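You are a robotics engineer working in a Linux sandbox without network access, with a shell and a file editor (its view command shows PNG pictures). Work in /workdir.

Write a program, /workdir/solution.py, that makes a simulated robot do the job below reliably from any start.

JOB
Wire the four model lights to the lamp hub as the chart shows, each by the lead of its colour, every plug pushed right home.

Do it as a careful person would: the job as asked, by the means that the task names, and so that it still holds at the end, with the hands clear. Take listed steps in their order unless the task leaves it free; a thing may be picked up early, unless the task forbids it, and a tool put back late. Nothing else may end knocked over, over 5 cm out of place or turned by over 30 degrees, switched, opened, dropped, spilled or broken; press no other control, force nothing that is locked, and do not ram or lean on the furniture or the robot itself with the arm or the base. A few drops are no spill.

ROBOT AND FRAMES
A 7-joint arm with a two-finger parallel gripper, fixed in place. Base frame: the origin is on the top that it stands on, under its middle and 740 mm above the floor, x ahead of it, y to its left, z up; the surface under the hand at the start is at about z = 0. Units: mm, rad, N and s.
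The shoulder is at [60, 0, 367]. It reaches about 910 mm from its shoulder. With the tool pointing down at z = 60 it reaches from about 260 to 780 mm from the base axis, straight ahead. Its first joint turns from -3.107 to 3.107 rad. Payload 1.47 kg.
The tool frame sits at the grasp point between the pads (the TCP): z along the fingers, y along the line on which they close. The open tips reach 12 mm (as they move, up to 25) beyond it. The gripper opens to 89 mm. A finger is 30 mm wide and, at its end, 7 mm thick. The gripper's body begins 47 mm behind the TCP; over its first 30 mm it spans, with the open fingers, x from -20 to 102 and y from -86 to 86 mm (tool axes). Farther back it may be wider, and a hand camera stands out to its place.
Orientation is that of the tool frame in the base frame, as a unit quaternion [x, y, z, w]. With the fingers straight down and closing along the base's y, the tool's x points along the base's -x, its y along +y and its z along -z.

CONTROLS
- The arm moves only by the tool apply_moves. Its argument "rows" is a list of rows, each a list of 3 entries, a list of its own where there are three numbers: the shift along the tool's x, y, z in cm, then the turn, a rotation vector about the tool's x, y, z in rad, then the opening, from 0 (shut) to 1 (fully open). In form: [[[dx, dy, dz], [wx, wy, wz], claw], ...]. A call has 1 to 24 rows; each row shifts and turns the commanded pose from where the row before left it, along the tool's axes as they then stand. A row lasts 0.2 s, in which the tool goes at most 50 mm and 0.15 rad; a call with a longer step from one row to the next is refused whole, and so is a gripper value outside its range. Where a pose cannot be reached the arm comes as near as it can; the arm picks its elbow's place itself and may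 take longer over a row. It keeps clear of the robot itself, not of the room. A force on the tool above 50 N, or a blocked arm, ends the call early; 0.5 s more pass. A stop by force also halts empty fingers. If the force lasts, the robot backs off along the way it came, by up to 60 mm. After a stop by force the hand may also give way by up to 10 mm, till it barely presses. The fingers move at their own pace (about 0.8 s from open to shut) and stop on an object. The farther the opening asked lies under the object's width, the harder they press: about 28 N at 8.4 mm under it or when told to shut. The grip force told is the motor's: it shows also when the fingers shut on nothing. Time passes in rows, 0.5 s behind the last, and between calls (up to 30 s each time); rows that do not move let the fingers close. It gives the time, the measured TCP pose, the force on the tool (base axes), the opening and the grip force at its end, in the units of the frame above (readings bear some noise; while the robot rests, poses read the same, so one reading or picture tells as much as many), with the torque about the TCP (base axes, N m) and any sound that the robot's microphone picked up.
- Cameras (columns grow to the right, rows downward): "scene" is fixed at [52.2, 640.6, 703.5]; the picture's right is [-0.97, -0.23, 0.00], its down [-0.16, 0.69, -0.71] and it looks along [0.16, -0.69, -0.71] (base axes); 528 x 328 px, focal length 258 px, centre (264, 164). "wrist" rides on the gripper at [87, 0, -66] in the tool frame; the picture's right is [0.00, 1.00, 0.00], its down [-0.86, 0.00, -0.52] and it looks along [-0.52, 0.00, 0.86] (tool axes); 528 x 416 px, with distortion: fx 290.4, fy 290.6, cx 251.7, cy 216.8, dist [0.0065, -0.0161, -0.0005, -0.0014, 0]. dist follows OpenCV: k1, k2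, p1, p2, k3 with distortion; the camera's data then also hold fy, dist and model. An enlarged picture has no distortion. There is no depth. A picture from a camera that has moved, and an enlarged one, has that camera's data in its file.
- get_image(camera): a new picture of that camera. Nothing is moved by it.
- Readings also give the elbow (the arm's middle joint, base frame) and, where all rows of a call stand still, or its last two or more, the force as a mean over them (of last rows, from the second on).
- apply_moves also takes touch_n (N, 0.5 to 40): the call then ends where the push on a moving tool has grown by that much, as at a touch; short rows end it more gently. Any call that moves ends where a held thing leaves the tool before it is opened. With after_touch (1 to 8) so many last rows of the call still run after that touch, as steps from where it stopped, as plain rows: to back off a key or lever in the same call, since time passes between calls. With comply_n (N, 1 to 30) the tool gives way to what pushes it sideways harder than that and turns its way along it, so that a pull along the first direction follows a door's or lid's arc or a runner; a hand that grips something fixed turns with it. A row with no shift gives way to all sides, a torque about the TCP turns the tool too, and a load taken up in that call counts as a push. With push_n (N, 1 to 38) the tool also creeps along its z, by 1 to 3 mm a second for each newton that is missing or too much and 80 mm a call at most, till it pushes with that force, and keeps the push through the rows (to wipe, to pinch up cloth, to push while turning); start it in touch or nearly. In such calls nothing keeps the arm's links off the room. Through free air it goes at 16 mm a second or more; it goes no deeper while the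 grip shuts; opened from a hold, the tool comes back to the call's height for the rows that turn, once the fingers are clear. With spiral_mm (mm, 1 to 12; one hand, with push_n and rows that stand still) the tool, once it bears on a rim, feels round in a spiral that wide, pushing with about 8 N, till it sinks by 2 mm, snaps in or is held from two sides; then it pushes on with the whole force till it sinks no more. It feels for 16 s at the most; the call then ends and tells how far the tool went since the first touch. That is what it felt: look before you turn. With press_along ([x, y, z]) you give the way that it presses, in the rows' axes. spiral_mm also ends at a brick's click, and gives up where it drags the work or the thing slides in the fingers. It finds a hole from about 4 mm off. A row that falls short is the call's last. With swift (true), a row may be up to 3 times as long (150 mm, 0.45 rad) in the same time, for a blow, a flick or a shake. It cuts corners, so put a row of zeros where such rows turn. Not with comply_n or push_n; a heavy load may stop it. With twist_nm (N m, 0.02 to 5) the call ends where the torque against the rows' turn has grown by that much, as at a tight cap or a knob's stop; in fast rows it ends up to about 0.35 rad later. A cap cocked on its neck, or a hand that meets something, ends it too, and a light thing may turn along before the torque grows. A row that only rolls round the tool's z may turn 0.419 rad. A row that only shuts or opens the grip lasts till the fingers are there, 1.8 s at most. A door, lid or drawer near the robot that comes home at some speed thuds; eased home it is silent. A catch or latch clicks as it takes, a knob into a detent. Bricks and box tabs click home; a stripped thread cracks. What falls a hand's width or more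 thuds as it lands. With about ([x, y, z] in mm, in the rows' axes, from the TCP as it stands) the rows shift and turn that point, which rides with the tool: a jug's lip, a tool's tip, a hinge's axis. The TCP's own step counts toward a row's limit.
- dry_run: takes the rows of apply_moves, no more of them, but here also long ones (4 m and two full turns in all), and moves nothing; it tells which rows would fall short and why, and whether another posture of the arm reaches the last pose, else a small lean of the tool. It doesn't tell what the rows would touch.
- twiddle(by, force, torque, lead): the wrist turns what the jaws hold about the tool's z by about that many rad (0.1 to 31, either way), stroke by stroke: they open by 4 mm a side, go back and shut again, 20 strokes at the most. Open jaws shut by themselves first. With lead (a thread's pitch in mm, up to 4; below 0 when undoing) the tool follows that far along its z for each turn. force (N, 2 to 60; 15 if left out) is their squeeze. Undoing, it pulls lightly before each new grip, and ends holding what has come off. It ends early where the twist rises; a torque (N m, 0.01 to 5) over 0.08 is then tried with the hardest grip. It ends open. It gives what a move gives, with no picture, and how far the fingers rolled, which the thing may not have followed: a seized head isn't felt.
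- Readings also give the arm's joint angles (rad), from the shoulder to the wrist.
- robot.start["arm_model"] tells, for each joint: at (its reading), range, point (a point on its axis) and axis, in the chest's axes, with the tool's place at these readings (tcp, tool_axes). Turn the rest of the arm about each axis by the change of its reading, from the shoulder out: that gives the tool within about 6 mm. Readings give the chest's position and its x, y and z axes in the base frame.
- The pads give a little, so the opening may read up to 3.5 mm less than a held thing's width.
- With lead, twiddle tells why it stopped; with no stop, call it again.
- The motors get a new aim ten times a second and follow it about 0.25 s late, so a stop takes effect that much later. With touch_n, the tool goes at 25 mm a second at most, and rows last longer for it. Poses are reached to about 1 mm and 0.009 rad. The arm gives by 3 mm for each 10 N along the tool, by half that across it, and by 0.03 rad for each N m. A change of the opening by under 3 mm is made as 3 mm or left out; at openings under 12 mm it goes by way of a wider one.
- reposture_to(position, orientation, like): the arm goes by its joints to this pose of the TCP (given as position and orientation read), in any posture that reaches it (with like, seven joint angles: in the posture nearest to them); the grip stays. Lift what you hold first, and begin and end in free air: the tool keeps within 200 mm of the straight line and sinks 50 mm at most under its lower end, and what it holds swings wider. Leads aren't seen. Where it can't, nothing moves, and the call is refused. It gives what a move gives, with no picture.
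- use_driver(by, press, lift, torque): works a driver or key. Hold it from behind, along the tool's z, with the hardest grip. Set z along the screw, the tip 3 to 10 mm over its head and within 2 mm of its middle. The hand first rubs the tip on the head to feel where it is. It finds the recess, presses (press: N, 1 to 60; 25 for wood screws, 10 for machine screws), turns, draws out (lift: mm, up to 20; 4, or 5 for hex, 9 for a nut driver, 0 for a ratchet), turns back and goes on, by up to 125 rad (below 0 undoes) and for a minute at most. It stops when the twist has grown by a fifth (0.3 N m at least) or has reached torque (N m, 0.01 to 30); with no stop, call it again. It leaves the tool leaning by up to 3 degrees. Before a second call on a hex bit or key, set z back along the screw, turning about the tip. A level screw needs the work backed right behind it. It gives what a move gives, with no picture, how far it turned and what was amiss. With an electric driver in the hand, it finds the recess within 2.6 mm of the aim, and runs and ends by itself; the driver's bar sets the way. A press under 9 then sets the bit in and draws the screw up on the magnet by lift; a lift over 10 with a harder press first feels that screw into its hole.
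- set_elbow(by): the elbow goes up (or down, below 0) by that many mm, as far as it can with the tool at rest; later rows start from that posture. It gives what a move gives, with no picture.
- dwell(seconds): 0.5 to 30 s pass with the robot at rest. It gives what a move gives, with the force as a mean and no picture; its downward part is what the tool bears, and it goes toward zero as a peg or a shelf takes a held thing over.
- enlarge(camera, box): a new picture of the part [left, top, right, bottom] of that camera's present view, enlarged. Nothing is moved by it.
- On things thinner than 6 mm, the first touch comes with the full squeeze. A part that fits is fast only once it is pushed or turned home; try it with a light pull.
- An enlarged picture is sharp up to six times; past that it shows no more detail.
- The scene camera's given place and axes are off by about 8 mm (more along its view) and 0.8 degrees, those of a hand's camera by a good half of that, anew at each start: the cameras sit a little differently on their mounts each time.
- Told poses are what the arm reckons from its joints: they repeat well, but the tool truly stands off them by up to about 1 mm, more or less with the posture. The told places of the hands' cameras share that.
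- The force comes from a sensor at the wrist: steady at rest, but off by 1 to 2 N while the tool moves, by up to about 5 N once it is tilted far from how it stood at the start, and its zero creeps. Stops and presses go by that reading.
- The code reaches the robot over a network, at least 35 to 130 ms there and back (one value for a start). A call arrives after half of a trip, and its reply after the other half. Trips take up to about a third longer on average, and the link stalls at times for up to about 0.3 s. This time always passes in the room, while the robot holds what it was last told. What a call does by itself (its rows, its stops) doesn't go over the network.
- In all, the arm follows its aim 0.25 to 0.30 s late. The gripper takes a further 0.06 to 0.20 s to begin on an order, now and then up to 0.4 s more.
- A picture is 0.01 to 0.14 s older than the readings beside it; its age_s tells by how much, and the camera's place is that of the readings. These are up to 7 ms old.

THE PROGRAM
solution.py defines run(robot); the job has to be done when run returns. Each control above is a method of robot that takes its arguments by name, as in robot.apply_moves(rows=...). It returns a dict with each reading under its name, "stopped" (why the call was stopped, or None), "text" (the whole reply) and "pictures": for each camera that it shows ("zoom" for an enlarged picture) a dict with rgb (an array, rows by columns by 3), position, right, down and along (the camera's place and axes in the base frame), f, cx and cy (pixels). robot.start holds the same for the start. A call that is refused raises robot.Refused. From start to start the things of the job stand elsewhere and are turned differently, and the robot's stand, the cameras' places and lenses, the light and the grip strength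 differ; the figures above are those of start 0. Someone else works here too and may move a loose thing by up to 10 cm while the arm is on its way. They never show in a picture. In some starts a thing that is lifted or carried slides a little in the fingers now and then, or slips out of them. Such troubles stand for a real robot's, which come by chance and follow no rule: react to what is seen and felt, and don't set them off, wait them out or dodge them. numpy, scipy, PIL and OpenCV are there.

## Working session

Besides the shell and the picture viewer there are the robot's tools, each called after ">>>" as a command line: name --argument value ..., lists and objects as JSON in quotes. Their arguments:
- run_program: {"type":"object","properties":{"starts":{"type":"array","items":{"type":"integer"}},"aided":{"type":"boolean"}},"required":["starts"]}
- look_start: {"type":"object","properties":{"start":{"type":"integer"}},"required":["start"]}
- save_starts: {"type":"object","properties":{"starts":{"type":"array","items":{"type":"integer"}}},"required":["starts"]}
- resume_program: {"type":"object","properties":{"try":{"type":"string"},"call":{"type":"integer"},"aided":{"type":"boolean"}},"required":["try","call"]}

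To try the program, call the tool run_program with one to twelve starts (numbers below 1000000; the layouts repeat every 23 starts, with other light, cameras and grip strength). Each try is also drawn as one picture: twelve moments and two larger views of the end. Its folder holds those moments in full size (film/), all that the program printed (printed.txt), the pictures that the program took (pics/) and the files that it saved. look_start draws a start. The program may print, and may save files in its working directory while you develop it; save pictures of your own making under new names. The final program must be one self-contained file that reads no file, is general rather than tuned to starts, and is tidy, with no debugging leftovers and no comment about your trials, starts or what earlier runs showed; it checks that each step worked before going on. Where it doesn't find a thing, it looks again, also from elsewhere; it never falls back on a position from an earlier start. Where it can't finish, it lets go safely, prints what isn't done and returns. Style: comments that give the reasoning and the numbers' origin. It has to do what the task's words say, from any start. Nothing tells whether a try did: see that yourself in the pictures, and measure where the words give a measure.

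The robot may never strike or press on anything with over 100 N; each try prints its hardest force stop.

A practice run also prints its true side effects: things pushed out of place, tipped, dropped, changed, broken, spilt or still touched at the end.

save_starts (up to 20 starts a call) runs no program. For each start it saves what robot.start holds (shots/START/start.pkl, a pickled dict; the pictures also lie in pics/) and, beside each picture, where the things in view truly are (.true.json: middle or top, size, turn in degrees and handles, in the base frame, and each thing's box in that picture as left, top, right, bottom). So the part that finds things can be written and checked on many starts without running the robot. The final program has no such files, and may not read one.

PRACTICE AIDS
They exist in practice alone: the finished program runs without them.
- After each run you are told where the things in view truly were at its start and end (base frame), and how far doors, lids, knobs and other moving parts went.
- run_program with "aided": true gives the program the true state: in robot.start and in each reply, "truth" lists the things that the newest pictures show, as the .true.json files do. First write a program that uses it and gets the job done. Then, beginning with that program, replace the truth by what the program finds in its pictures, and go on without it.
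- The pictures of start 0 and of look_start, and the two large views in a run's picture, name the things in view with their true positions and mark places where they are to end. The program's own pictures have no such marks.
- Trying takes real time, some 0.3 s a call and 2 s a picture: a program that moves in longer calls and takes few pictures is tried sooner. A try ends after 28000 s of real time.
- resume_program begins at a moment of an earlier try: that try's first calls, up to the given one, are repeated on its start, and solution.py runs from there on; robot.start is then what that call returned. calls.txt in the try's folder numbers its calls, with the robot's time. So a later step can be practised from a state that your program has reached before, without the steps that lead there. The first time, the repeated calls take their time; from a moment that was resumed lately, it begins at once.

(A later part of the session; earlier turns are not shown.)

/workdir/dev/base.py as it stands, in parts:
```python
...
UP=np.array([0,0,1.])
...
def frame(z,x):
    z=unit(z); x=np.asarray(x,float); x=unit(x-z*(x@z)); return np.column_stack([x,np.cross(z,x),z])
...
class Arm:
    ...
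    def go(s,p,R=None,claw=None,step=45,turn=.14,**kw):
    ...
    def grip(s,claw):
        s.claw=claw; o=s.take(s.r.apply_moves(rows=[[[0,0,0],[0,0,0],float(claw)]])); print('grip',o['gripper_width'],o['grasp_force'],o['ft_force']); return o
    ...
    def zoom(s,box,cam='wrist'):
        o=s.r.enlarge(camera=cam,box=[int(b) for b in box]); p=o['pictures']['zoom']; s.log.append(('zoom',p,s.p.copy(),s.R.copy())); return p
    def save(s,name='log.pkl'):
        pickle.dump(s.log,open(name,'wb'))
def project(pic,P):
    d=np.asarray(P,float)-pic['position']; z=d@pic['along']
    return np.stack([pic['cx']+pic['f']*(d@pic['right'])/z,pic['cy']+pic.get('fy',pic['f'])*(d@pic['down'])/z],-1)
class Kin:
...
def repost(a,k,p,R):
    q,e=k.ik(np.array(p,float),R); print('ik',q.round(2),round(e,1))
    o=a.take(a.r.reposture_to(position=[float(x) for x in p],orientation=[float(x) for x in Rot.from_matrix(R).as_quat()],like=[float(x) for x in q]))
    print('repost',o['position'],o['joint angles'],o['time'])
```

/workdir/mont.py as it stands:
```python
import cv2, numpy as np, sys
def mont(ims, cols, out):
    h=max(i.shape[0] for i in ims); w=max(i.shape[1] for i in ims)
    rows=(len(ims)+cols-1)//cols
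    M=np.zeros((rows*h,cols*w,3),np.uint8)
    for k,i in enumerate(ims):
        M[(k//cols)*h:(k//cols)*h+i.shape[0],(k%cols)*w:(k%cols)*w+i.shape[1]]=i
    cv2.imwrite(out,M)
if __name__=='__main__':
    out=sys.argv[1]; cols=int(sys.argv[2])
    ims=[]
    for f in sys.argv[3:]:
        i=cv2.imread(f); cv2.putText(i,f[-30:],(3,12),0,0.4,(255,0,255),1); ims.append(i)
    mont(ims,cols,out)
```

View /workdir/v/a.png

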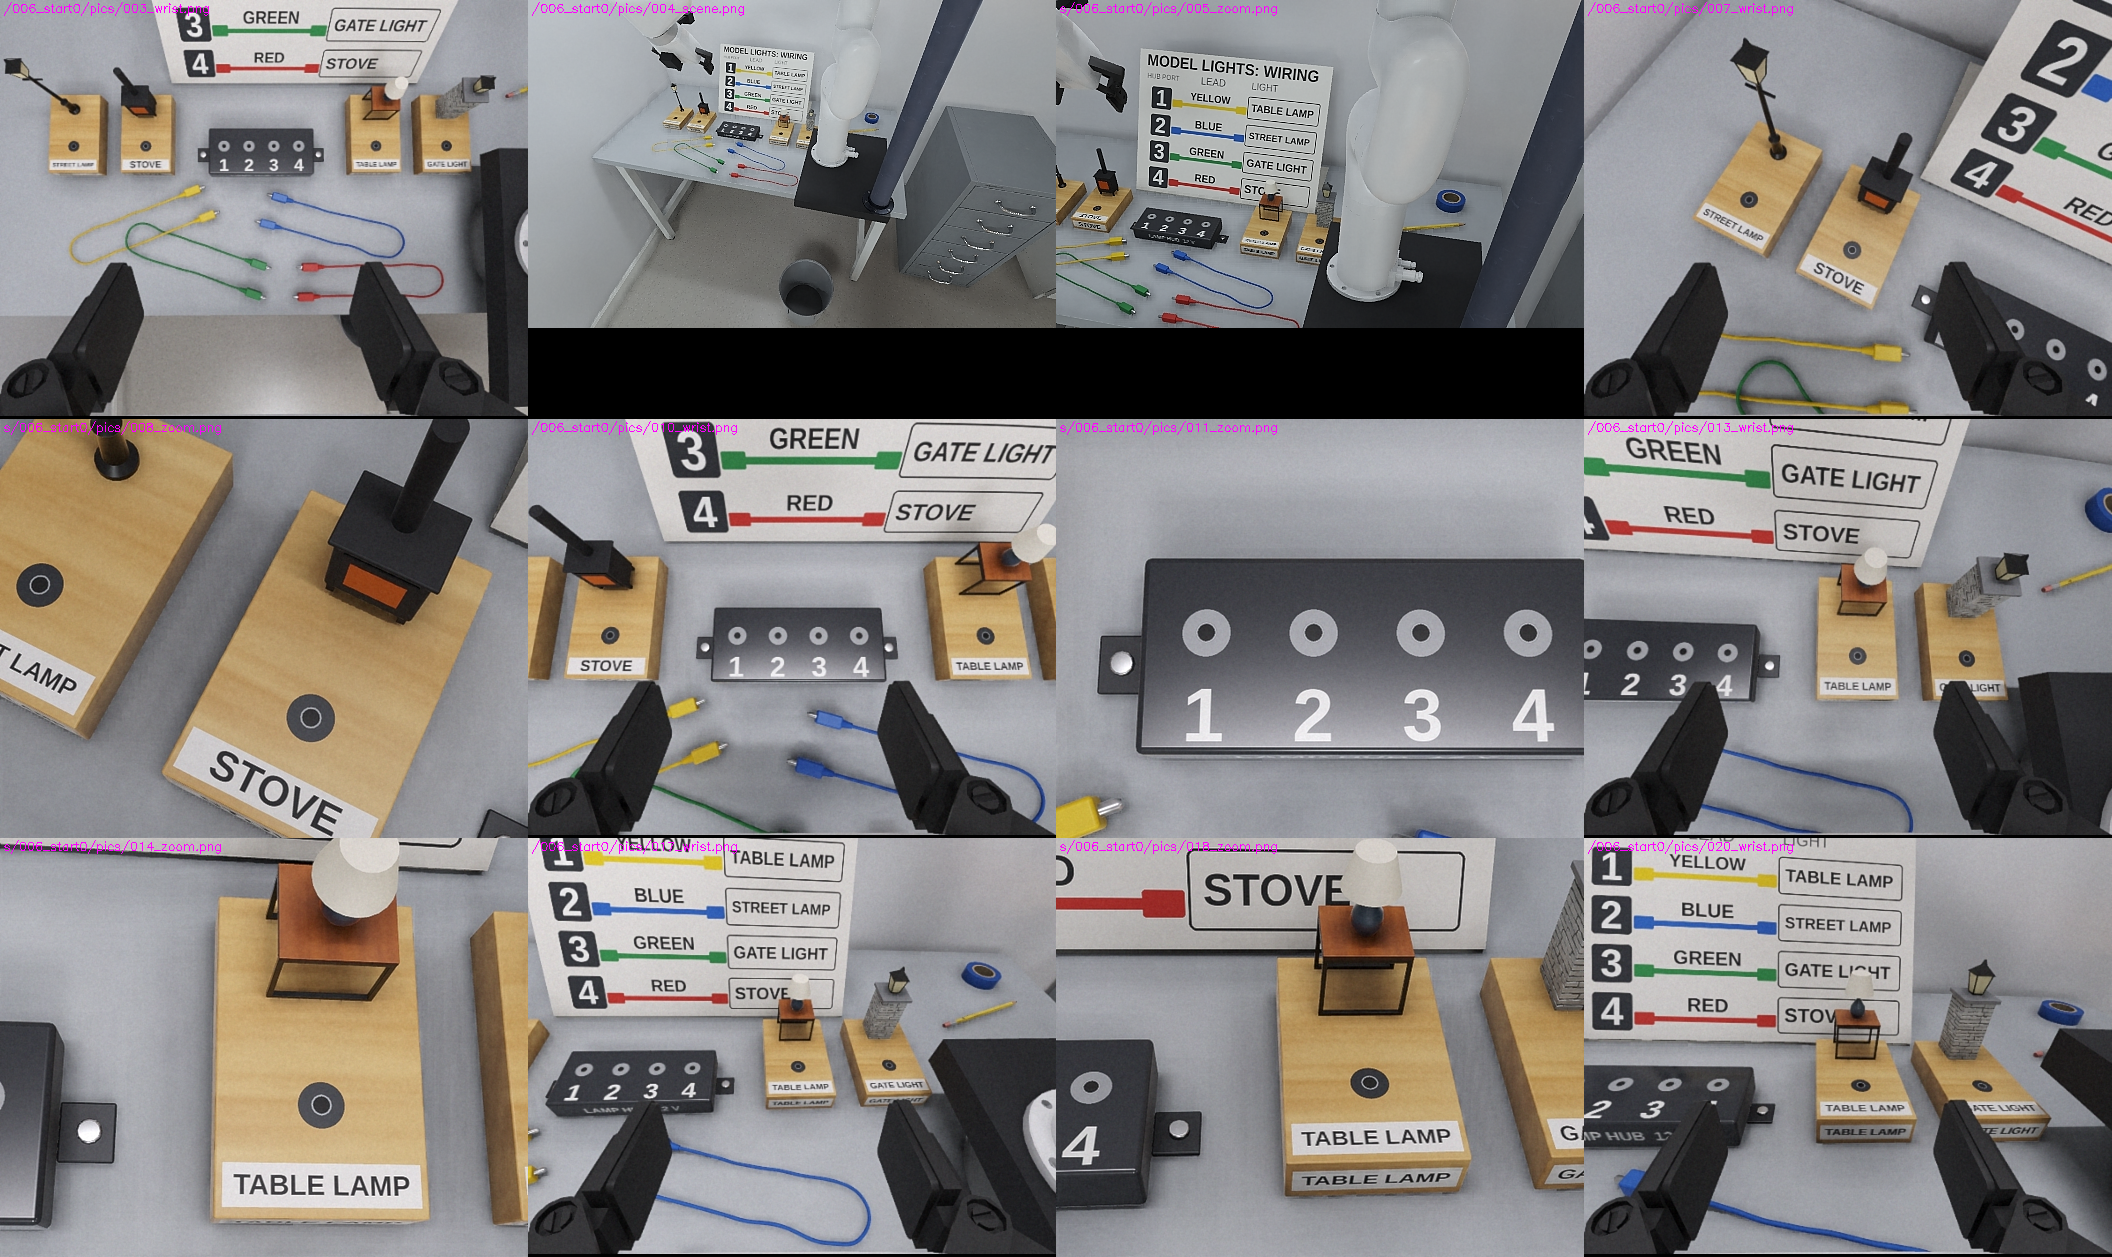

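View /workdir/v/b.png

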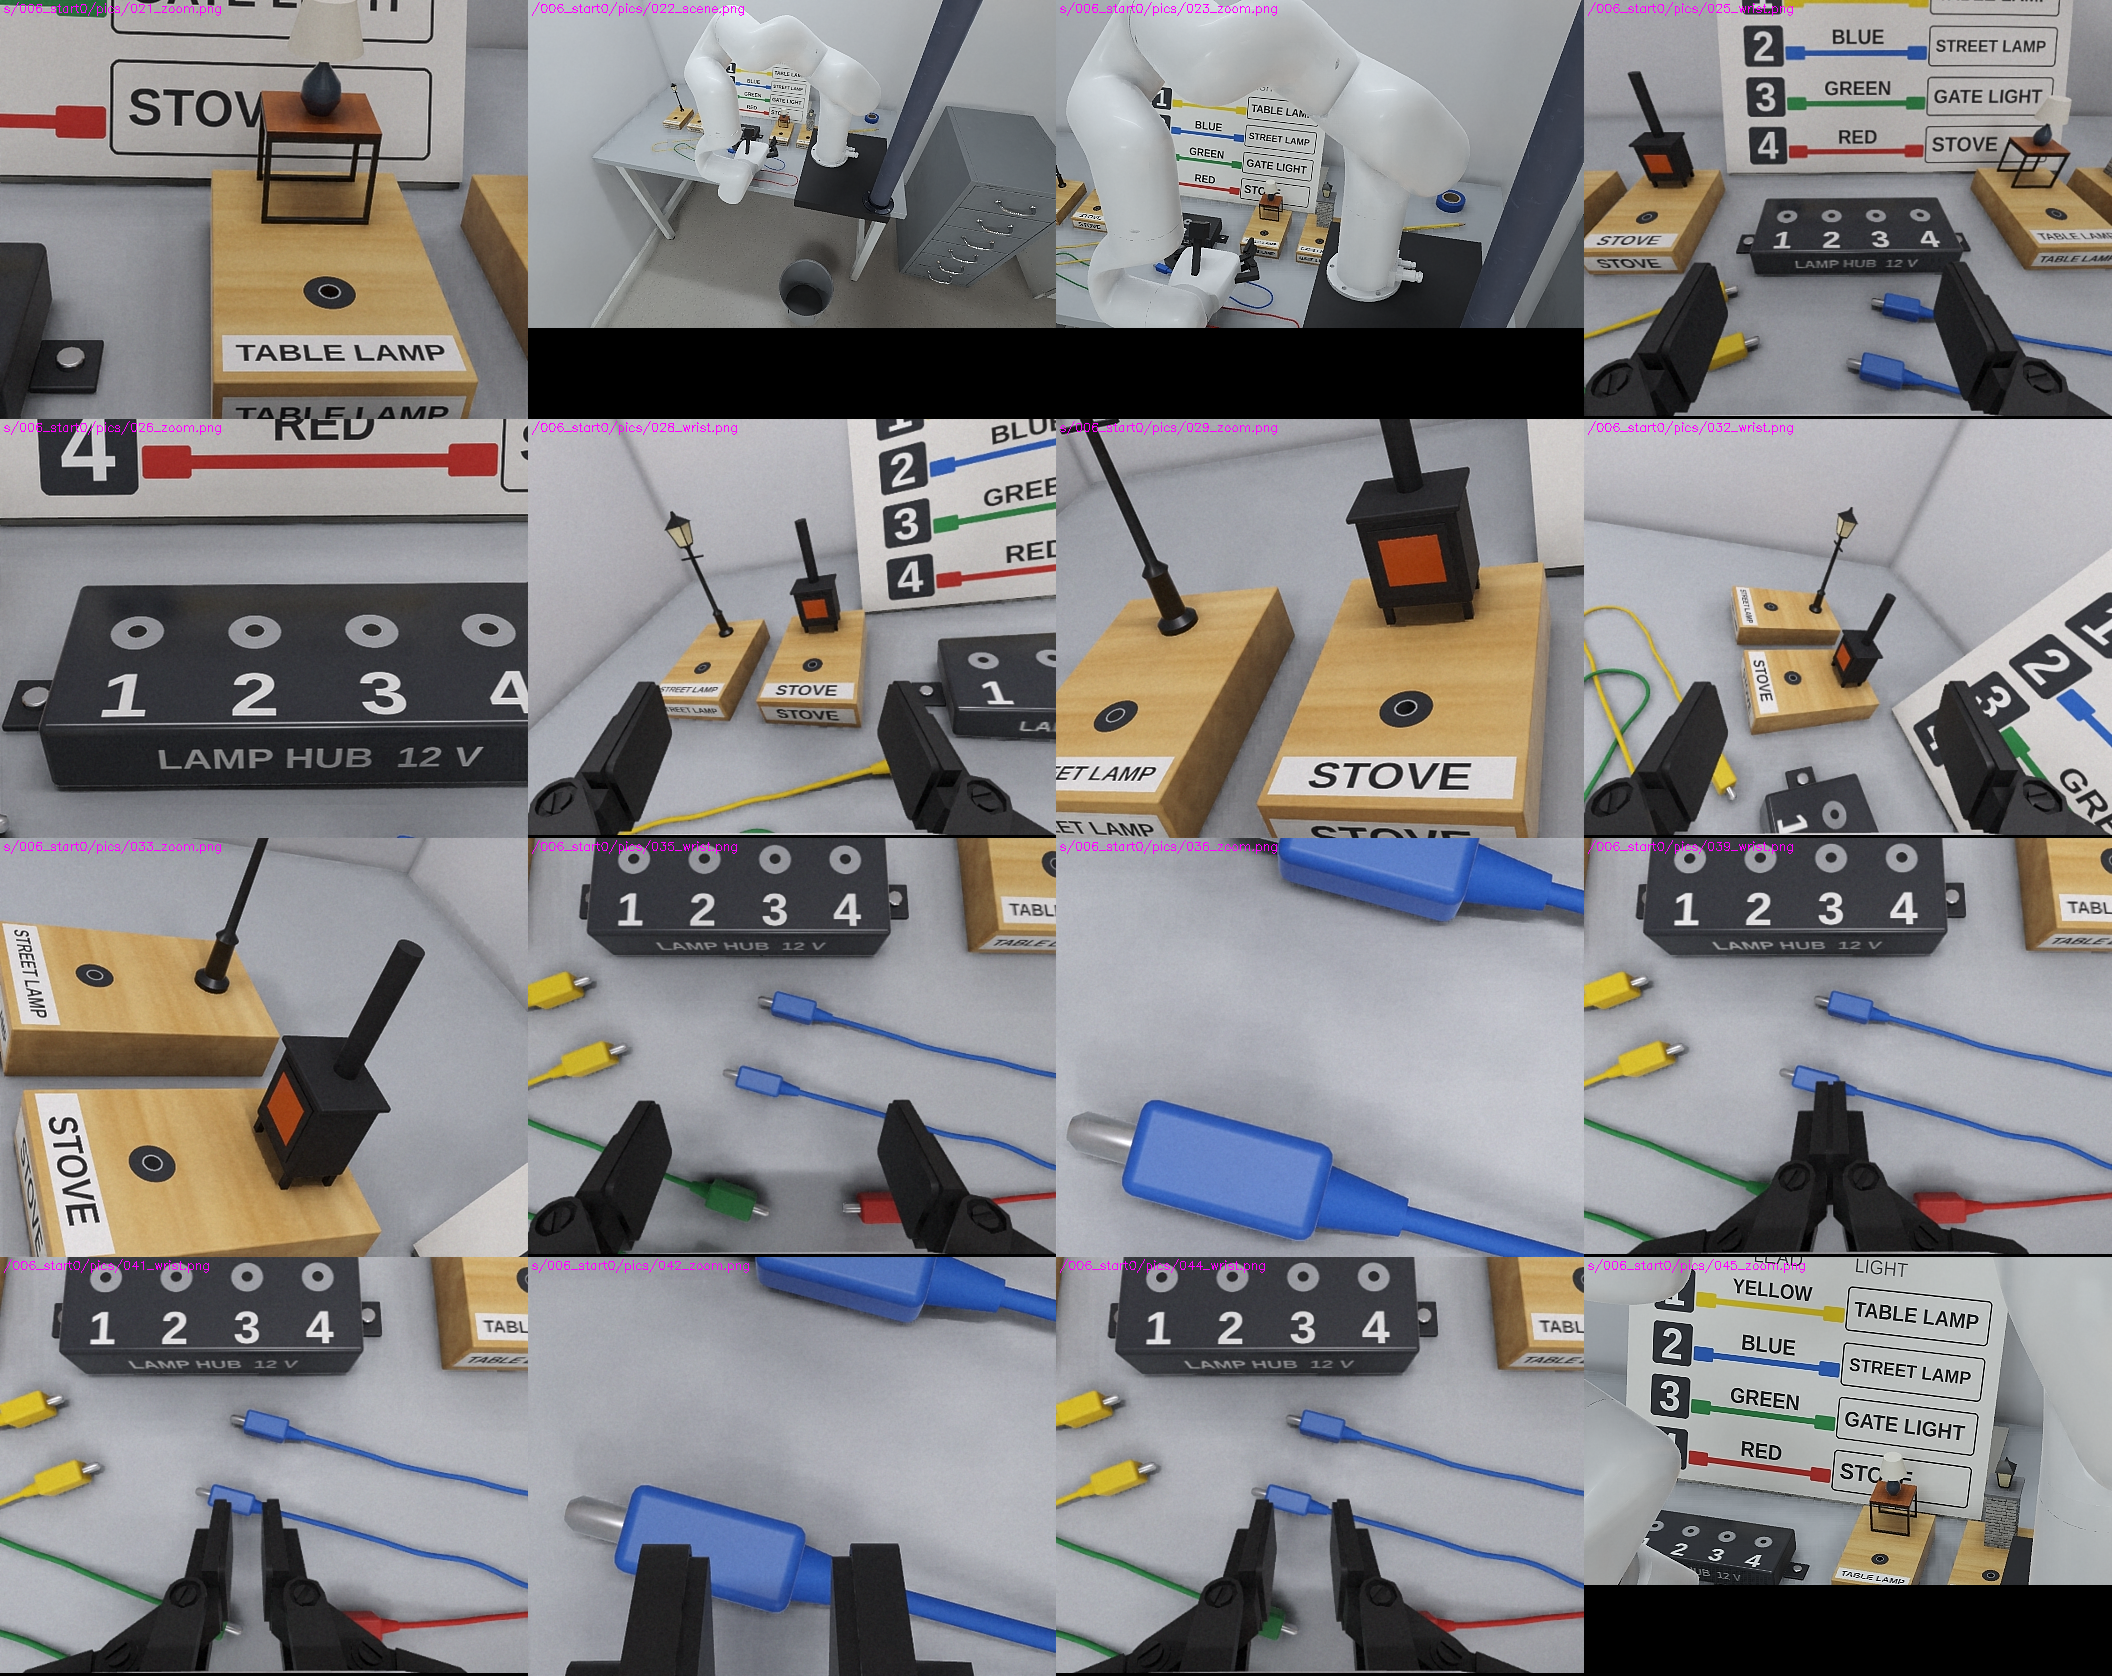

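```bash
cd /workdir; cat > dev/tri.py <<'E'
import json, numpy as np, cv2
np.set_printoptions(precision=1,suppress=True,linewidth=150)
def load(run,name):
    j=json.load(open(f'{run}/pics/{name}.json')); j={k:(np.array(v) if isinstance(v,list) else v) for k,v in j.items()}
    j['rgb']=cv2.imread(f'{run}/pics/{name}.png')[...,::-1].copy(); return j
def ray(p,uv):
    K=np.array([[p['f'],0,p['cx']],[0,p.get('fy',p['f']),p['cy']],[0,0,1]])
    x,y=cv2.undistortPoints(np.array([[uv]],float),K,np.array(p.get('dist',[0,0,0,0,0]),float))[0,0]
    d=p['right']*x+p['down']*y+p['along']; return d/np.linalg.norm(d)
def tri(obs):
    A=np.zeros((3,3)); b=np.zeros(3)
    for p,uv in obs:
        d=ray(p,uv); M=np.eye(3)-np.outer(d,d); A+=M; b+=M@p['position']
    X=np.linalg.solve(A,b)
    return X,np.array([np.linalg.norm(np.cross(X-p['position'],ray(p,uv))) for p,uv in obs])
def onz(p,uv,z):
    d=ray(p,uv); return p['position']+d*(z-p['position'][2])/d[2]
E
cat > dev/t1.py <<'E'
import sys; sys.path.insert(0,'dev')
from tri import *
R='runs/006_start0'
L=lambda n:load(R,n)
p3,p7,p8,p10,p11,p13,p14,p17,p18,p20,p21,p25,p26,p28,p29,p32,p33,p35,p36,s4,s5=[L(n) for n in '003_wrist 007_wrist 008_zoom 010_wrist 011_zoom 013_wrist 014_zoom 017_wrist 018_zoom 020_wrist 021_zoom 025_wrist 026_zoom 028_wrist 029_zoom 032_wrist 033_zoom 035_wrist 036_zoom 004_scene 005_zoom'.split()]
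def m(p,x,y): return (p,(x%528,y%419))
def T(n,*o): print(n,*tri(o))
T('hub1',m(p11,1206,632),m(p26,137,632),m(p35,633,859))
T('hub2',m(p11,1313,632),m(p26,254,632),m(p35,704,859))
T('hub3',m(p11,1420,632),m(p26,371,630),m(p35,775,859))
T('hub4',m(p11,1527,632),m(p26,488,629),m(p35,845,859),m(p18,1090,1086))
T('stove',m(p8,310,717),m(p29,1406,708),m(p33,152,1163),m(p10,610,635))
T('street',m(p8,39,584),m(p29,1115,716),m(p33,94,974))
T('table',m(p14,321,1104),m(p18,1369,1082),m(p21,329,291),m(p10,985,635))
T('gate',m(p13,1966,658),m(p17,888,1065),m(p20,1981,1085),m(p3,452,146))
T('street top',m(p7,1745,40),m(p28,676,513),m(p32,1848,508))
T('stove top',m(p7,1903,138),m(p28,800,521),m(p32,1889,597))
T('tablelamp top',m(p13,1874,556),m(p17,800,978),m(p20,1859,975))
T('gate top',m(p13,2019,556),m(p17,902,968),m(p20,1984,962))
T('plate corner',m(p17,943,1040),m(p20,2064,1029),m(p13,2040,673),m(p3,481,150))
T('plate corner low',m(p17,930,1062),m(p20,2041,1067))
T('chart BR',m(p17,843,1015),m(p20,1911,1044),m(p13,1921,566))
T('chart BL',m(p3,170,82),m(p10,665,541),m(p25,1728,172),m(p28,865,611))
for n,uv in dict(FL=(211,1220),FR=(428,1220),BL=(219,899),BR=(411,908),legL=(268,997),legR=(383,999)).items(): print('table base',n,onz(p14,(uv[0],uv[1]%419),26))
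for n,uv in dict(FL=(1138,748),BL=(1146,560)).items(): print('hub',n,onz(p11,(uv[0]%528,uv[1]%419),26))
for n,uv in dict(tip=(1067,1130),fa=(1145,1100),fb=(1122,1183),ra=(1335,1148),rb=(1313,1240),boot=(1405,1217)).items(): print('plug',n,onz(p36,(uv[0]%528,uv[1]%419),11 if len(n)==2 else 6.5))
for uv in [(795,205),(815,133),(886,139),(886,219)]: print('plate',onz(s4,(uv[0]%528,uv[1]),100))
print('pole',onz(s4,(879%528,203),100))
for uv in [(593,158),(905,215)]: print('table',onz(s4,(uv[0]%528,uv[1]),0))
print('table edge',onz(p3,(20,316),0),onz(p3,(300,315),0))
E
python3 dev/t1.py
```

```text
hub1 [ 522.  -159.2   25.8] [0.9 3.1 3.6]
hub2 [ 482.8 -159.5   25.5] [0.9 3.  3.6]
hub3 [ 443.5 -159.5   26. ] [0.9 3.1 3.9]
hub4 [ 403.6 -161.2   25.1] [0.6 3.  4.3 2.3]
stove [ 649.1 -157.8   28.5] [1.9 2.9 4.  5.5]
street [ 760.5 -154.7   32.7] [1.5 1.3 2.6]
table [ 279.1 -161.8   27.3] [1.5 0.9 2.2 3.2]
gate [ 169.9 -157.5   34.8] [2.7 0.5 0.5 3.3]
street top [ 756.5 -209.4  165.3] [3.4 3.2 4.5]
stove top [ 650.8 -217.2  133.1] [1.9 2.2 2.9]
tablelamp top [ 280.2 -219.   111.3] [0.6 1.3 0.8]
gate top [ 170.7 -217.4  126.9] [3.6 2.2 1.6]
plate corner [ 156.6 -130.7  103.2] [ 7.6  8.1  3.6 15.4]
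plate corner low [ 146.5 -132.1   71.8] [1. 1.]
chart BR [ 197.  -274.     8.9] [1.5 0.3 1.2]
chart BL [ 612.1 -271.3    9.5] [3.  4.  1.7 2.9]
table base FL [ 317.8 -118.4   26. ]
table base FR [ 239.8 -119.3   26. ]
table base BL [ 317.4 -242.1   26. ]
table base BR [ 239.7 -242.8   26. ]
table base legL [ 297.9 -202.    26. ]
table base legR [ 252.9 -203.1   26. ]
hub FL [ 544.1 -117.9   26. ]
hub BL [ 545.  -187.5   26. ]
plug tip [472.2 -39.6   6.5]
plug fa [461.7 -43.1  11. ]
plug fb [464.4 -32.8  11. ]
plug ra [438.1 -37.2  11. ]
plug rb [440.8 -25.9  11. ]
plug boot [429.2 -28.7   6.5]
plate [144.5 214.7 100. ]
plate [ 144.8 -123.5  100. ]
plate [-113.8 -148.7  100. ]
plate [-107.2  202.8  100. ]
pole [-88.7 152.2 100. ]
table [985. 108.   0.]
table [-193.3  100.7   -0. ]
table edge [854.8 113.9   0. ] [401.3 112.1   0. ]
```

```bash
cd /workdir; cat > dev/t2.py <<'E'
import sys; sys.path.insert(0,'dev')
import pickle, numpy as np, cv2
from scipy.optimize import least_squares
from scipy.spatial.transform import Rotation as Rot
from scipy.ndimage import map_coordinates
np.set_printoptions(precision=2,suppress=True,linewidth=150)
log=[l for l in pickle.load(open('runs/006_start0/log.pkl','rb')) if l[0]!='scene' and l[1]['position'][1]<400]
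def proj(p,P,he=np.zeros(6)):
    C=np.column_stack([p['right'],p['down'],p['along']]); c=p['position']+C@he[:3]; C=C@Rot.from_rotvec(he[3:]).as_matrix()
    d=(P-c)@C; x=d[...,0]/d[...,2]; y=d[...,1]/d[...,2]
    if 'dist' in p:
        k1,k2,p1,p2,k3=p['dist']; r=x*x+y*y; g=1+k1*r+k2*r*r+k3*r**3
        x,y=x*g+2*p1*x*y+p2*(r+2*x*x),y*g+p1*(r+2*y*y)+2*p2*x*y
    return np.stack([p['cx']+p['f']*x,p['cy']+p.get('fy',p['f'])*y],-1)
S=np.array([[522,-159,26],[483,-159,26],[443.5,-159.5,26],[404,-161,26],[649,-158,26],[760,-155,26],[279,-162,26],[170,-158,26.]])
he=np.zeros(6)
for rnd in range(2):
  obs=[]
  for li,(c,p,tp,tR) in enumerate(log):
    g=p['rgb'].astype(np.float32)[...,0]
    for si,s in enumerate(S):
        uv=proj(p,s,he)
        if not(25<uv[0]<503 and 25<uv[1]<390): continue
        t=np.arange(-30,30.1,.5); X,Y=np.meshgrid(t,t); G=np.stack([X+s[0],Y+s[1],X*0+s[2]],-1); m=proj(p,G,he).astype(np.float32)
        im=cv2.remap(g,m[...,0],m[...,1],cv2.INTER_LINEAR)
        t2=np.arange(-12,12.1,.5); r=np.hypot(*np.meshgrid(t2,t2)); T=((r<8.5)&(r>3.2)).astype(np.float32) if si<4 else (r>8.5).astype(np.float32)
        n=cv2.matchTemplate(im,cv2.GaussianBlur(T,(0,0),1),cv2.TM_CCOEFF_NORMED); iy,ix=np.unravel_index(n.argmax(),n.shape)
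        if n.max()<.8: continue
        cc=s+[t[ix+24],t[iy+24],0]
        a=np.linspace(0,2*np.pi,72,endpoint=False); rr=np.arange(6,11,.1); D=np.stack([np.cos(a),np.sin(a),a*0],-1)
        m=proj(p,cc+D[:,None]*rr[None,:,None],he); v=map_coordinates(g,[m[...,1],m[...,0]],order=1)
        gr=np.gradient(cv2.GaussianBlur(v,(0,0),2,sigmaY=.01),axis=1)*(-1 if si<4 else 1); w=np.clip(gr-.5*gr.max(1,keepdims=True),0,None); re=(w*rr).sum(1)/(w.sum(1)+1e-9)
        f=least_squares(lambda x:re-x[2]-D[:,:2]@x[:2],[0,0,8.5],loss='soft_l1',f_scale=.1).x
        cc=cc+[f[0],f[1],0]; obs.append((li,si,proj(p,cc,he),f[2],c))
  def res(x):
    out=[]
    for li,si,uv,r,c in obs:
        p=log[li][1]; s=x[7+3*si:10+3*si]; out.append((proj(p,s,x[:6])-uv-x[6]*(c=='zoom'))*np.linalg.norm(s-p['position'])/p['f'])
    return np.r_[np.ravel(out),x[:3]/50]
  f=least_squares(res,np.r_[he,0,S.ravel()],loss='soft_l1',f_scale=.3); he=f.x[:6]; S=f.x[7:].reshape(-1,3)
  print(he[:3],np.degrees(he[3:]),f.x[6],f.fun.std()); print(S)
for o,r in zip(obs,f.fun[:-3].reshape(-1,2)): print(o[0],o[1],o[4],r,round(o[3],2),end=' | ')
print(np.sqrt(np.diag(np.linalg.inv(f.jac.T@f.jac)))[:10]*.3)
p=log[0]; print(p[3].T@(p[1]['position']-p[2]),p[3].T@p[1]['along']*100,p[3].T@p[1]['right']*100)
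p=log[-5]; print(p[3].T@(p[1]['position']-p[2]),p[3].T@p[1]['along']*100,p[3].T@p[1]['right']*100)
E
python3 dev/t2.py
```

```text
[ 2.89  4.13 -8.76] [-0.05  0.21  0.23] -1.1874448951480507 0.4016914036541435
[[ 519.82 -155.72   27.7 ]
 [ 479.61 -155.55   28.04]
 [ 439.54 -155.4    28.25]
 [ 399.66 -155.47   28.15]
 [ 644.9  -155.27   28.21]
 [ 759.98 -155.07   28.24]
 [ 274.74 -155.39   28.39]
 [ 160.14 -155.19   28.67]]
[ 2.89  4.13 -8.76] [-0.05  0.21  0.23] -1.1906877307384176 0.3991678299057014
[[ 519.83 -155.72   27.7 ]
 [ 479.61 -155.55   28.04]
 [ 439.54 -155.4    28.26]
 [ 399.66 -155.47   28.15]
 [ 644.9  -155.27   28.21]
 [ 759.98 -155.06   28.24]
 [ 274.75 -155.39   28.39]
 [ 160.14 -155.2    28.66]]
0 0 wrist [-0.01 -0.07] 9.0 | 0 1 wrist [ 0.1  -0.04] 8.98 | 0 2 wrist [ 0.23 -0.01] 8.97 | 0 3 wrist [ 0.1  -0.08] 9.04 | 0 4 wrist [-0.17  0.37] 8.59 | 0 5 wrist [-0.47  0.85] 8.59 | 0 6 wrist [ 0.29 -0.14] 8.58 | 0 7 wrist [ 0.31 -0.  ] 8.65 | 1 1 wrist [-2.32  0.78] 7.74 | 1 2 wrist [-0.69  0.07] 9.04 | 1 4 wrist [-0.33  0.01] 8.82 | 1 5 wrist [-0.25  0.1 ] 8.83 | 2 4 zoom [ 0.5  -0.35] 8.92 | 2 5 zoom [ 0.44 -0.32] 8.92 | 3 0 wrist [-0.83 -0.26] 8.98 | 3 1 wrist [-0.66 -0.17] 9.02 | 3 2 wrist [-0.59 -0.06] 8.99 | 3 3 wrist [-0.72 -0.13] 9.04 | 3 4 wrist [-1.44  0.12] 8.79 | 3 6 wrist [-0.95 -0.1 ] 8.81 | 4 0 zoom [-0.86 -0.01] 9.02 | 4 1 zoom [-0.65  0.07] 9.0 | 4 2 zoom [-0.53  0.15] 8.99 | 4 3 zoom [-0.65  0.08] 9.0 | 5 1 wrist [-0.01  0.03] 9.06 | 5 2 wrist [-0.01  0.08] 9.02 | 5 3 wrist [-0.09 -0.02] 9.0 | 5 6 wrist [-0.02 -0.02] 8.83 | 5 7 wrist [-0.17 -0.05] 8.77 | 6 6 zoom [-0.21 -0.02] 8.92 | 7 0 wrist [-0.08  0.07] 9.0 | 7 1 wrist [-0.12  0.03] 9.02 | 7 2 wrist [-0.09  0.  ] 8.99 | 7 3 wrist [-0.07  0.12] 8.93 | 7 6 wrist [-0.07  0.12] 8.77 | 7 7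 wrist [-0.04  0.21] 8.71 | 8 3 zoom [0.   0.19] 9.01 | 8 6 zoom [0.1  0.23] 8.89 | 9 1 wrist [ 0.8  -0.25] 9.08 | 9 2 wrist [ 0.4  -0.22] 9.0 | 9 3 wrist [ 0.17 -0.15] 8.98 | 9 6 wrist [-0.04 -0.12] 8.78 | 9 7 wrist [-0.06 -0.06] 8.8 | 10 6 zoom [-0.03 -0.2 ] 8.89 | 11 0 wrist [0.07 0.15] 9.0 | 11 1 wrist [0.17 0.09] 8.98 | 11 2 wrist [ 0.27 -0.02] 8.98 | 11 3 wrist [0.25 0.14] 8.94 | 11 4 wrist [0.11 0.14] 8.83 | 11 6 wrist [0.94 0.11] 8.74 | 12 0 zoom [ 0.55 -0.1 ] 9.03 | 12 1 zoom [ 0.61 -0.26] 9.01 | 12 2 zoom [ 0.67 -0.32] 8.98 | 12 3 zoom [ 0.57 -0.28] 8.98 | 13 0 wrist [0.43 0.11] 9.02 | 13 4 wrist [0.21 0.1 ] 8.75 | 13 5 wrist [0.3  0.19] 8.87 | 14 4 zoom [ 0.2  -0.33] 8.88 | 14 5 zoom [ 0.3 -0.2] 8.89 | 15 4 wrist [-0.04  0.11] 8.72 | 15 5 wrist [-0.12 -0.05] 8.66 | 16 4 zoom [0.17 0.01] 8.88 | 16 5 zoom [ 0.12 -0.03] 8.85 | [0.31 0.3  0.23 0.   0.   0.   0.22 0.26 0.28 0.35]
[ 86.09  -0.16 -65.72] [-51.7    0.08  85.61] [  0.2  100.     0.03]
[ 86.23  -0.05 -65.44] [-51.71   0.04  85.6 ] [  0.17 100.     0.06]
```

```bash
cd /workdir; cat >> dev/tri.py <<'E'
from scipy.spatial.transform import Rotation as Rot
_load=load
def load(run,name,he=[2.89,4.13,-8.76,-.0009,.0037,.004]):
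    p=_load(run,name)
    if p['position'][1]<400 and he is not None:
        he=np.array(he); C=np.column_stack([p['right'],p['down'],p['along']]); p['position']=p['position']+C@he[:3]; C=C@Rot.from_rotvec(he[3:]).as_matrix()
        p['right'],p['down'],p['along']=C.T
    return p
E
sed -i 's/,26))/,28))/g' dev/t1.py; python3 dev/t1.py; python3 - <<'E'
import sys; sys.path.insert(0,'/workdir/dev')
from tri import *
p=load('/workdir/runs/006_start0','036_zoom')
# rectified plug picture, 0.05 mm / px
c=np.array([449,-30,6.5]); t=np.arange(-32,32,.05); X,Y=np.meshgrid(t,-t[400:900]); G=np.stack([c[0]+X,c[1]+Y,X*0+6.5],-1)
d=G-p['position']; z=d@p['along']; u=p['cx']+p['f']*(d@p['right'])/z; v=p['cy']+p['f']*(d@p['down'])/z
im=cv2.remap(p['rgb'][...,::-1].copy(),u.astype('f'),v.astype('f'),cv2.INTER_CUBIC)
for k in range(0,1280,100): cv2.line(im,(k+40,0),(k+40,500),(0,0,255),1)
for k in range(0,500,100): cv2.line(im,(0,k+40),(1280,k+40),(0,0,255),1)
cv2.imwrite('/workdir/v/a.png',im); print(p['position'])
E
```

```text
hub1 [ 519.4 -155.2   27.4] [0.9 0.6 0.3]
hub2 [ 479.3 -155.5   26.8] [0.8 0.6 0.2]
hub3 [ 439.1 -155.6   27.1] [0.6 0.7 0.3]
hub4 [ 399.3 -155.4   27.8] [0.6 0.6 0.4 0.5]
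stove [ 644.7 -155.4   27.2] [0.6 0.1 0.6 0.6]
street [ 760.2 -155.    27.6] [0.3 0.3 0.6]
table [ 274.2 -155.5   28.2] [0.3 0.2 0.3 0.4]
gate [ 160.2 -153.6   31.7] [2.  2.2 2.3 6.2]
street top [ 757.7 -213.8  164.4] [2.1 2.7 2.7]
stove top [ 645.6 -219.8  131.7] [0.6 0.5 0.9]
tablelamp top [ 275.  -217.9  109.7] [0.3 1.1 1. ]
gate top [ 161.3 -215.9  126. ] [2.4 1.4 1.1]
plate corner [ 145.8 -126.4  101.6] [ 5.8  7.   2.4 13.2]
plate corner low [ 137.2 -127.7   68.5] [0.9 0.9]
chart BR [ 188.3 -274.5    3.7] [1.1 0.9 0.4]
chart BL [ 609.5 -271.1    6.5] [3.  1.8 0.1 1.3]
table base FL [ 314.6 -112.2   28. ]
table base FR [ 235.  -112.7   28. ]
table base BL [ 313.7 -238.4   28. ]
table base BR [ 234.4 -238.8   28. ]
table base legL [ 294.  -197.4   28. ]
table base legR [ 248.1 -198.4   28. ]
hub FL [ 541.6 -112.4   28. ]
hub BL [ 542.2 -183.4   28. ]
plug tip [470.3 -35.    6.5]
plug fa [459.3 -38.6  11. ]
plug fb [462.2 -27.8  11. ]
plug ra [434.5 -32.2  11. ]
plug rb [437.4 -20.4  11. ]
plug boot [425.2 -23.3   6.5]
plate [144.5 214.7 100. ]
plate [ 144.8 -123.5  100. ]
plate [-113.8 -148.7  100. ]
plate [-107.2  202.8  100. ]
pole [-88.7 152.2 100. ]
table [985. 108.   0.]
table [-193.3  100.7   -0. ]
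table edge [856.5 119.4  -0. ] [395.8 119.9   0. ]
[437.8 -23.9 177.7]
```

View /workdir/v/a.png

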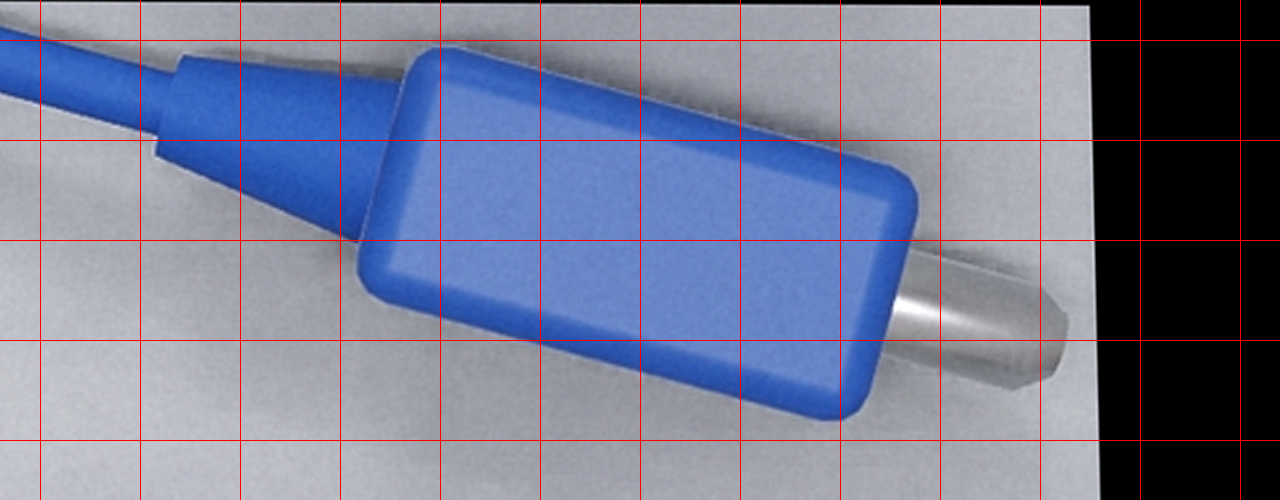

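```bash
cd /workdir; cat >> dev/base.py <<'E'
def hd(deg): return np.array([np.cos(np.radians(deg)),np.sin(np.radians(deg)),0])
def grasp_pose(front,d,theta,back,clear=1.0):
    """front: body front centre (xy), d: tip direction; lowest finger corner `back` mm behind the front"""
    t=np.radians(theta); R=frame(-UP*np.cos(t)+d*np.sin(t),d+UP*1e-6 if theta<1 else UP)
    c=np.array([front[0],front[1],clear])-d*back
    return c-R@np.array([-15,0,25.]),R
def szoom(a,P,r=45):
    pic=a.r.start['pictures']['scene']; c=project(pic,P); return a.zoom([c[0]-r,c[1]-r*.62,c[0]+r,c[1]+r*.62],'scene')
def show(o): print('   >>',o['stopped'],{k:v for k,v in o.items() if k in('position','ft_force','moment','gripper_width','grasp_force','time')},[l for l in o['text'].split('\n') if not l.startswith(('time','position','orient','ft_f','moment','gripper_w','grasp_f','joint','elbow','chest'))])
E
cat > dev/e1.py <<'E'
def run(robot):
    a=Arm(robot); k=Kin(robot.start)
    a.go([450,0,400])
    c=np.array([450,-30.2,0]); d=hd(-14.5); R=frame(-UP,d)
    repost(a,k,c+UP*120,R); a.grip(30/88.8)
    a.go(c+UP*45,R); a.pic()
    show(a.go(c+UP*20,R,touch_n=3)); a.go(a.p+UP*1.5,R)
    show(a.grip(0)); a.pic(); szoom(a,c)
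    z=a.p[2]
    a.go(a.p+UP*15,R)
    c=np.array([470,-10,0.]); d=hd(-70); R=frame(-UP,d)
    a.go(c+UP*(z+15),R); a.pic()
    show(a.go(c+UP*(z-3),R,touch_n=3)); a.grip(30/88.8); a.pic()
    a.go(c+UP*120,R); a.pic()
    p,R=grasp_pose(c+d*13,d,60,19)
    repost(a,k,p+UP*60,R); a.pic()
    a.go(p+UP*15,R); a.pic()
    show(a.go(p-UP*5,R,touch_n=3)); print('expected',p); a.go(a.p+UP*1,R); a.pic(); szoom(a,c)
    show(a.grip(0)); a.pic(); a.zoom([190,150,320,252])
    tip=a.R.T@(c+d*22+UP*6.5-a.p); ax=a.R.T@d; print('tip',tip,ax)
    a.go(a.p+UP*80,R); a.pic(); a.zoom([190,150,320,252]); szoom(a,c+UP*50,80)
    # upright
    az=hd(-70); R2=frame(-UP*np.cos(np.radians(30))+az*np.sin(np.radians(30)),-az)
    S=np.array([479.7,-155.4,28])
    Rm=a.R@Rot.from_rotvec([0,0,-np.pi/2]).as_matrix()
    a.go(a.p+UP*30,R@Rot.from_rotvec([0,-np.radians(60),0]).as_matrix()); 
    print(a.R)
    a.pic()
    for yaw in (-10,50,110):
        a.go(a.p,frame(-UP,hd(yaw))); szoom(a,a.p,80)
    a.go(S+UP*60-R2@tip,R2); a.pic(); a.zoom([190,150,320,252]); szoom(a,S+UP*50,80)
    a.go(S+UP*8-R2@tip,R2); a.pic(); a.zoom([190,150,320,252]); szoom(a,S+UP*20)
    a.save()
E
cat dev/base.py dev/e1.py > solution.py
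```

```text
(no output)
```

>>> run_program --starts '[0]'

```text
start 0: the program ran to its end; ended at 41 s after 49 calls; force stops 0; side effects: blue lead a is still touched; picture: runs/007_start0/film.png
truly, at the start (base frame, mm): blue lead middle [315.0, -18.0, 2.0]; blue plug middle [449.0, -30.0, 7.0], turned 145.0 degrees; blue plug middle [429.0, -74.0, 7.0], turned 67.0 degrees; red lead middle [255.0, 64.0, 2.0]; red plug middle [387.0, 89.0, 7.0], turned 8.0 degrees; red plug middle [380.0, 41.0, 7.0], turned -99.0 degrees; yellow lead middle [683.0, -18.0, 3.0]; yellow plug middle [550.0, -43.0, 7.0], turned -162.0 degrees; yellow plug middle [575.0, -85.0, 7.0], turned 48.0 degrees; green lead middle [592.0, 18.0, 3.0]; green plug middle [474.0, 83.0, 7.0], turned -115.0 degrees; green plug middle [466.0, 36.0, 7.0], turned -71.0 degrees; wiring chart middle [401.0, -367.0, 133.0], turned -180.0 degrees
truly, at the end (base frame, mm): blue lead middle [432.0, -65.0, 26.0]; blue plug middle [479.0, -154.0, 53.0], turned -72.0 degrees; blue plug middle [429.0, -75.0, 7.0], turned 92.0 degrees; red lead middle [255.0, 66.0, 2.0]; red plug middle [387.0, 89.0, 7.0], turned 0.0 degrees; red plug middle [380.0, 42.0, 7.0], turned -145.0 degrees; yellow lead middle [683.0, -18.0, 3.0]; yellow plug middle [550.0, -43.0, 7.0], turned -162.0 degrees; yellow plug middle [575.0, -85.0, 7.0], turned 48.0 degrees; green lead middle [592.0, 18.0, 3.0]; green plug middle [474.0, 83.0, 7.0], turned -115.0 degrees; green plug middle [466.0, 36.0, 7.0], turned -71.0 degrees; wiring chart middle [401.0, -367.0, 133.0], turned -180.0 degrees
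] 21.7
go [463.1   8.9  41.5] err [-0.2 -0.1 -0.1] 0.006 F [0.1, -0.2, 0.6] w 30.0 q [0.499, 0.717, -0.024, 2.248, -1.339, 1.059, 2.943] t 22.7 []
stopped stopped in row 1: the force on the tool changed by as much as was asked; the commanded pose now lies on the row's line, as far along as the tool got
go [463.1   8.9  21.5] err [-0.1  0.2  4.2] 0.006 F [0.0, 0.1, 1.7] w 30.0 q [0.501, 0.768, -0.028, 2.218, -1.351, 1.051, 2.965] t 24.4 []
   >> stopped in row 1: the force on the tool changed by as much as was asked; the commanded pose now lies on the row's line, as far along as the tool got {'time': 24.4, 'position': [463.0, 9.1, 25.7], 'ft_force': [0.0, 0.1, 1.7], 'moment': [0.15, 0.0, -0.03], 'gripper_width': 30.0, 'grasp_force': 0.1} ["stopped in row 1: the force on the tool changed by as much as was asked; the commanded pose now lies on the row's line, as far along as the tool got"]
expected [463.1080769    8.9354031   26.49038106]
go [463.    9.1  26.7] err [ 0.   0.2 -0.1] 0.012 F [0.2, 0.0, 0.7] w 30.0 q [0.504, 0.775, -0.024, 2.208, -1.332, 1.065, 2.951] t 25.3 []
grip 13.2 28.1 [0.1, -0.1, 0.9]
   >> None {'time': 27.1, 'position': [462.9, 9.2, 26.6], 'ft_force': [0.1, -0.1, 0.9], 'moment': [0.09, -0.02, -0.03], 'gripper_width': 13.2, 'grasp_force': 28.1} ['mean force: [0.18, -0.05, 0.94]']
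tip [ 3.53924148 -0.54654816 46.85012779] [ 0.4946455  -0.00739272  0.86906339]
go [462.9   9.2 106.6] err [-0.5 -0.8  1. ] 0.004 F [0.3, -0.1, 0.9] w 13.2 q [0.497, 0.499, -0.017, 2.351, -1.279, 1.098, 2.817] t 28.5 []
go [462.4   8.4 137.6] err [ 0.   0.8 -0.9] 0.003 F [0.1, 0.0, 0.0] w 13.2 q [-0.129, 0.152, 0.147, 2.499, -0.047, 0.49, 1.278] t 31.0 []
[[ 0.34382101 -0.9390345   0.00114516]
 [-0.9390345  -0.34381901  0.0016388 ]
 [-0.00114516 -0.0016388  -0.999998  ]]
go [462.4   9.2 136.7] err [ 0.1 -0.2 -0.4] 0.004 F [-0.1, 0.1, 0.3] w 13.2 q [-0.234, 0.157, 0.248, 2.499, -0.082, 0.489, 0.257] t 33.3 []
go [462.5   9.  136.3] err [ 0.3 -0.1  0.5] 0.009 F [-0.2, 0.0, 0.1] w 13.2 q [-0.342, 0.166, 0.353, 2.489, -0.131, 0.506, -0.75] t 35.7 []
go [462.8   8.9 136.8] err [-0.5  0.1 -0.6] 0.003 F [-0.1, -0.2, -0.1] w 13.2 q [-0.469, 0.175, 0.473, 2.494, -0.159, 0.499, -1.782] t 38.0 []
go [ 473.3 -136.1  130.3] err [ 0.8 -0.3  0.3] 0.005 F [-0.1, -0.3, 0.2] w 13.2 q [-0.307, 0.223, 0.072, 2.471, -1.3, 0.459, -0.963] t 39.6 []
go [ 473.3 -136.1   78.3] err [0.2 0.7 0.3] 0.003 F [0.1, -0.1, 0.3] w 13.2 q [-0.337, 0.4, 0.099, 2.4, -1.515, 0.464, -0.735] t 41.0 []
```

```bash
cd /workdir; head -22 runs/007_start0/printed.txt | cut -c1-260; python3 mont.py v/a.png 4 $(ls runs/007_start0/pics/*.png | sed -n '3,14p');  python3 mont.py v/b.png 4 $(ls runs/007_start0/pics/*.png | sed -n '15,30p')
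```

```text
go [450   0 400] err [0.  0.3 0.4] 0.005 F [-0.1, 0.1, 0.0] w 88.8 q [-1.595, -1.014, 1.016, 2.063, 0.815, 1.714, 2.403] t 1.4 []
ik [-0.08  0.18 -0.    2.54  0.    0.43  0.17] 0.0
repost [449.9, -30.3, 119.8] [-0.082, 0.175, 0.003, 2.543, -0.002, 0.419, 0.178] 4.8
grip 30.5 0.1 [-0.2, -0.1, 0.1]
go [450.  -30.2  45. ] err [ 0.2 -0.1  0.5] 0.003 F [0.0, 0.0, -0.2] w 30.5 q [-0.079, 0.429, 0.0, 2.506, -0.007, 0.208, 0.182] t 7.3 []
stopped stopped in row 1: the force on the tool changed by as much as was asked; the commanded pose now lies on the row's line, as far along as the tool got
go [450.  -30.2  20. ] err [0.1 0.  5.1] 0.002 F [0.1, 0.0, 0.1] w 30.5 q [-0.079, 0.501, 0.002, 2.487, -0.005, 0.152, 0.182] t 9.2 []
   >> stopped in row 1: the force on the tool changed by as much as was asked; the commanded pose now lies on the row's line, as far along as the tool got {'time': 9.2, 'position': [450.1, -30.2, 25.1], 'ft_force': [0.1, 0.0, 0.1], 'moment': [-0.01, -0.01, 0.0
go [450.1 -30.2  26.6] err [ 0.1 -0.2 -0.7] 0.003 F [-0.2, 0.0, 0.1] w 30.5 q [-0.079, 0.497, 0.0, 2.489, -0.005, 0.155, 0.182] t 10.0 []
grip 13.2 27.5 [-0.2, -0.1, 0.2]
   >> None {'time': 11.2, 'position': [450.1, -30.4, 25.8], 'ft_force': [-0.2, -0.1, 0.2], 'moment': [0.01, -0.04, 0.01], 'gripper_width': 13.2, 'grasp_force': 27.5} ['mean force: [-0.06, 0.03, 0.16]']
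go [450.1 -30.4  40.8] err [-1.1  0.5  0.2] 0.006 F [0.0, -0.1, -0.1] w 13.2 q [-0.094, 0.443, 0.014, 2.508, 0.0, 0.192, 0.173] t 12.3 []
go [470.  -10.   40.8] err [1.4 0.  0.4] 0.007 F [0.2, -0.1, -0.3] w 12.8 q [0.185, 0.485, -0.157, 2.428, 0.326, 0.239, 0.953] t 14.5 []
stopped stopped in row 1: the force on the tool changed by as much as was asked; the commanded pose now lies on the row's line, as far along as the tool got
go [470.  -10.   22.8] err [-0.1 -0.4  3.1] 0.002 F [0.1, 0.0, 0.7] w 12.8 q [0.168, 0.536, -0.136, 2.412, 0.339, 0.211, 0.941] t 16.2 []
   >> stopped in row 1: the force on the tool changed by as much as was asked; the commanded pose now lies on the row's line, as far along as the tool got {'time': 16.2, 'position': [469.9, -10.4, 25.9], 'ft_force': [0.1, 0.0, 0.7], 'moment': [-0.05, 0.02, 0.0
grip 30.0 0.0 [0.1, 0.1, 0.1]
go [470. -10. 120.] err [-0.8  0.3  0.4] 0.001 F [-0.1, 0.2, 0.3] w 30.0 q [0.312, 0.23, -0.316, 2.47, 0.162, 0.457, 1.079] t 18.8 []
ik [ 0.48  0.57 -0.    2.32 -1.3   1.1   2.86] 0.0
repost [463.7, 9.0, 86.4] [0.494, 0.574, -0.012, 2.314, -1.299, 1.094, 2.852] 21.7
go [463.1   8.9  41.5] err [-0.2 -0.1 -0.1] 0.006 F [0.1, -0.2, 0.6] w 30.0 q [0.499, 0.717, -0.024, 2.248, -1.339, 1.059, 2.943] t 22.7 []
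stopped stopped in row 1: the force on the tool changed by as much as was asked; the commanded pose now lies on the row's line, as far along as the tool got
```

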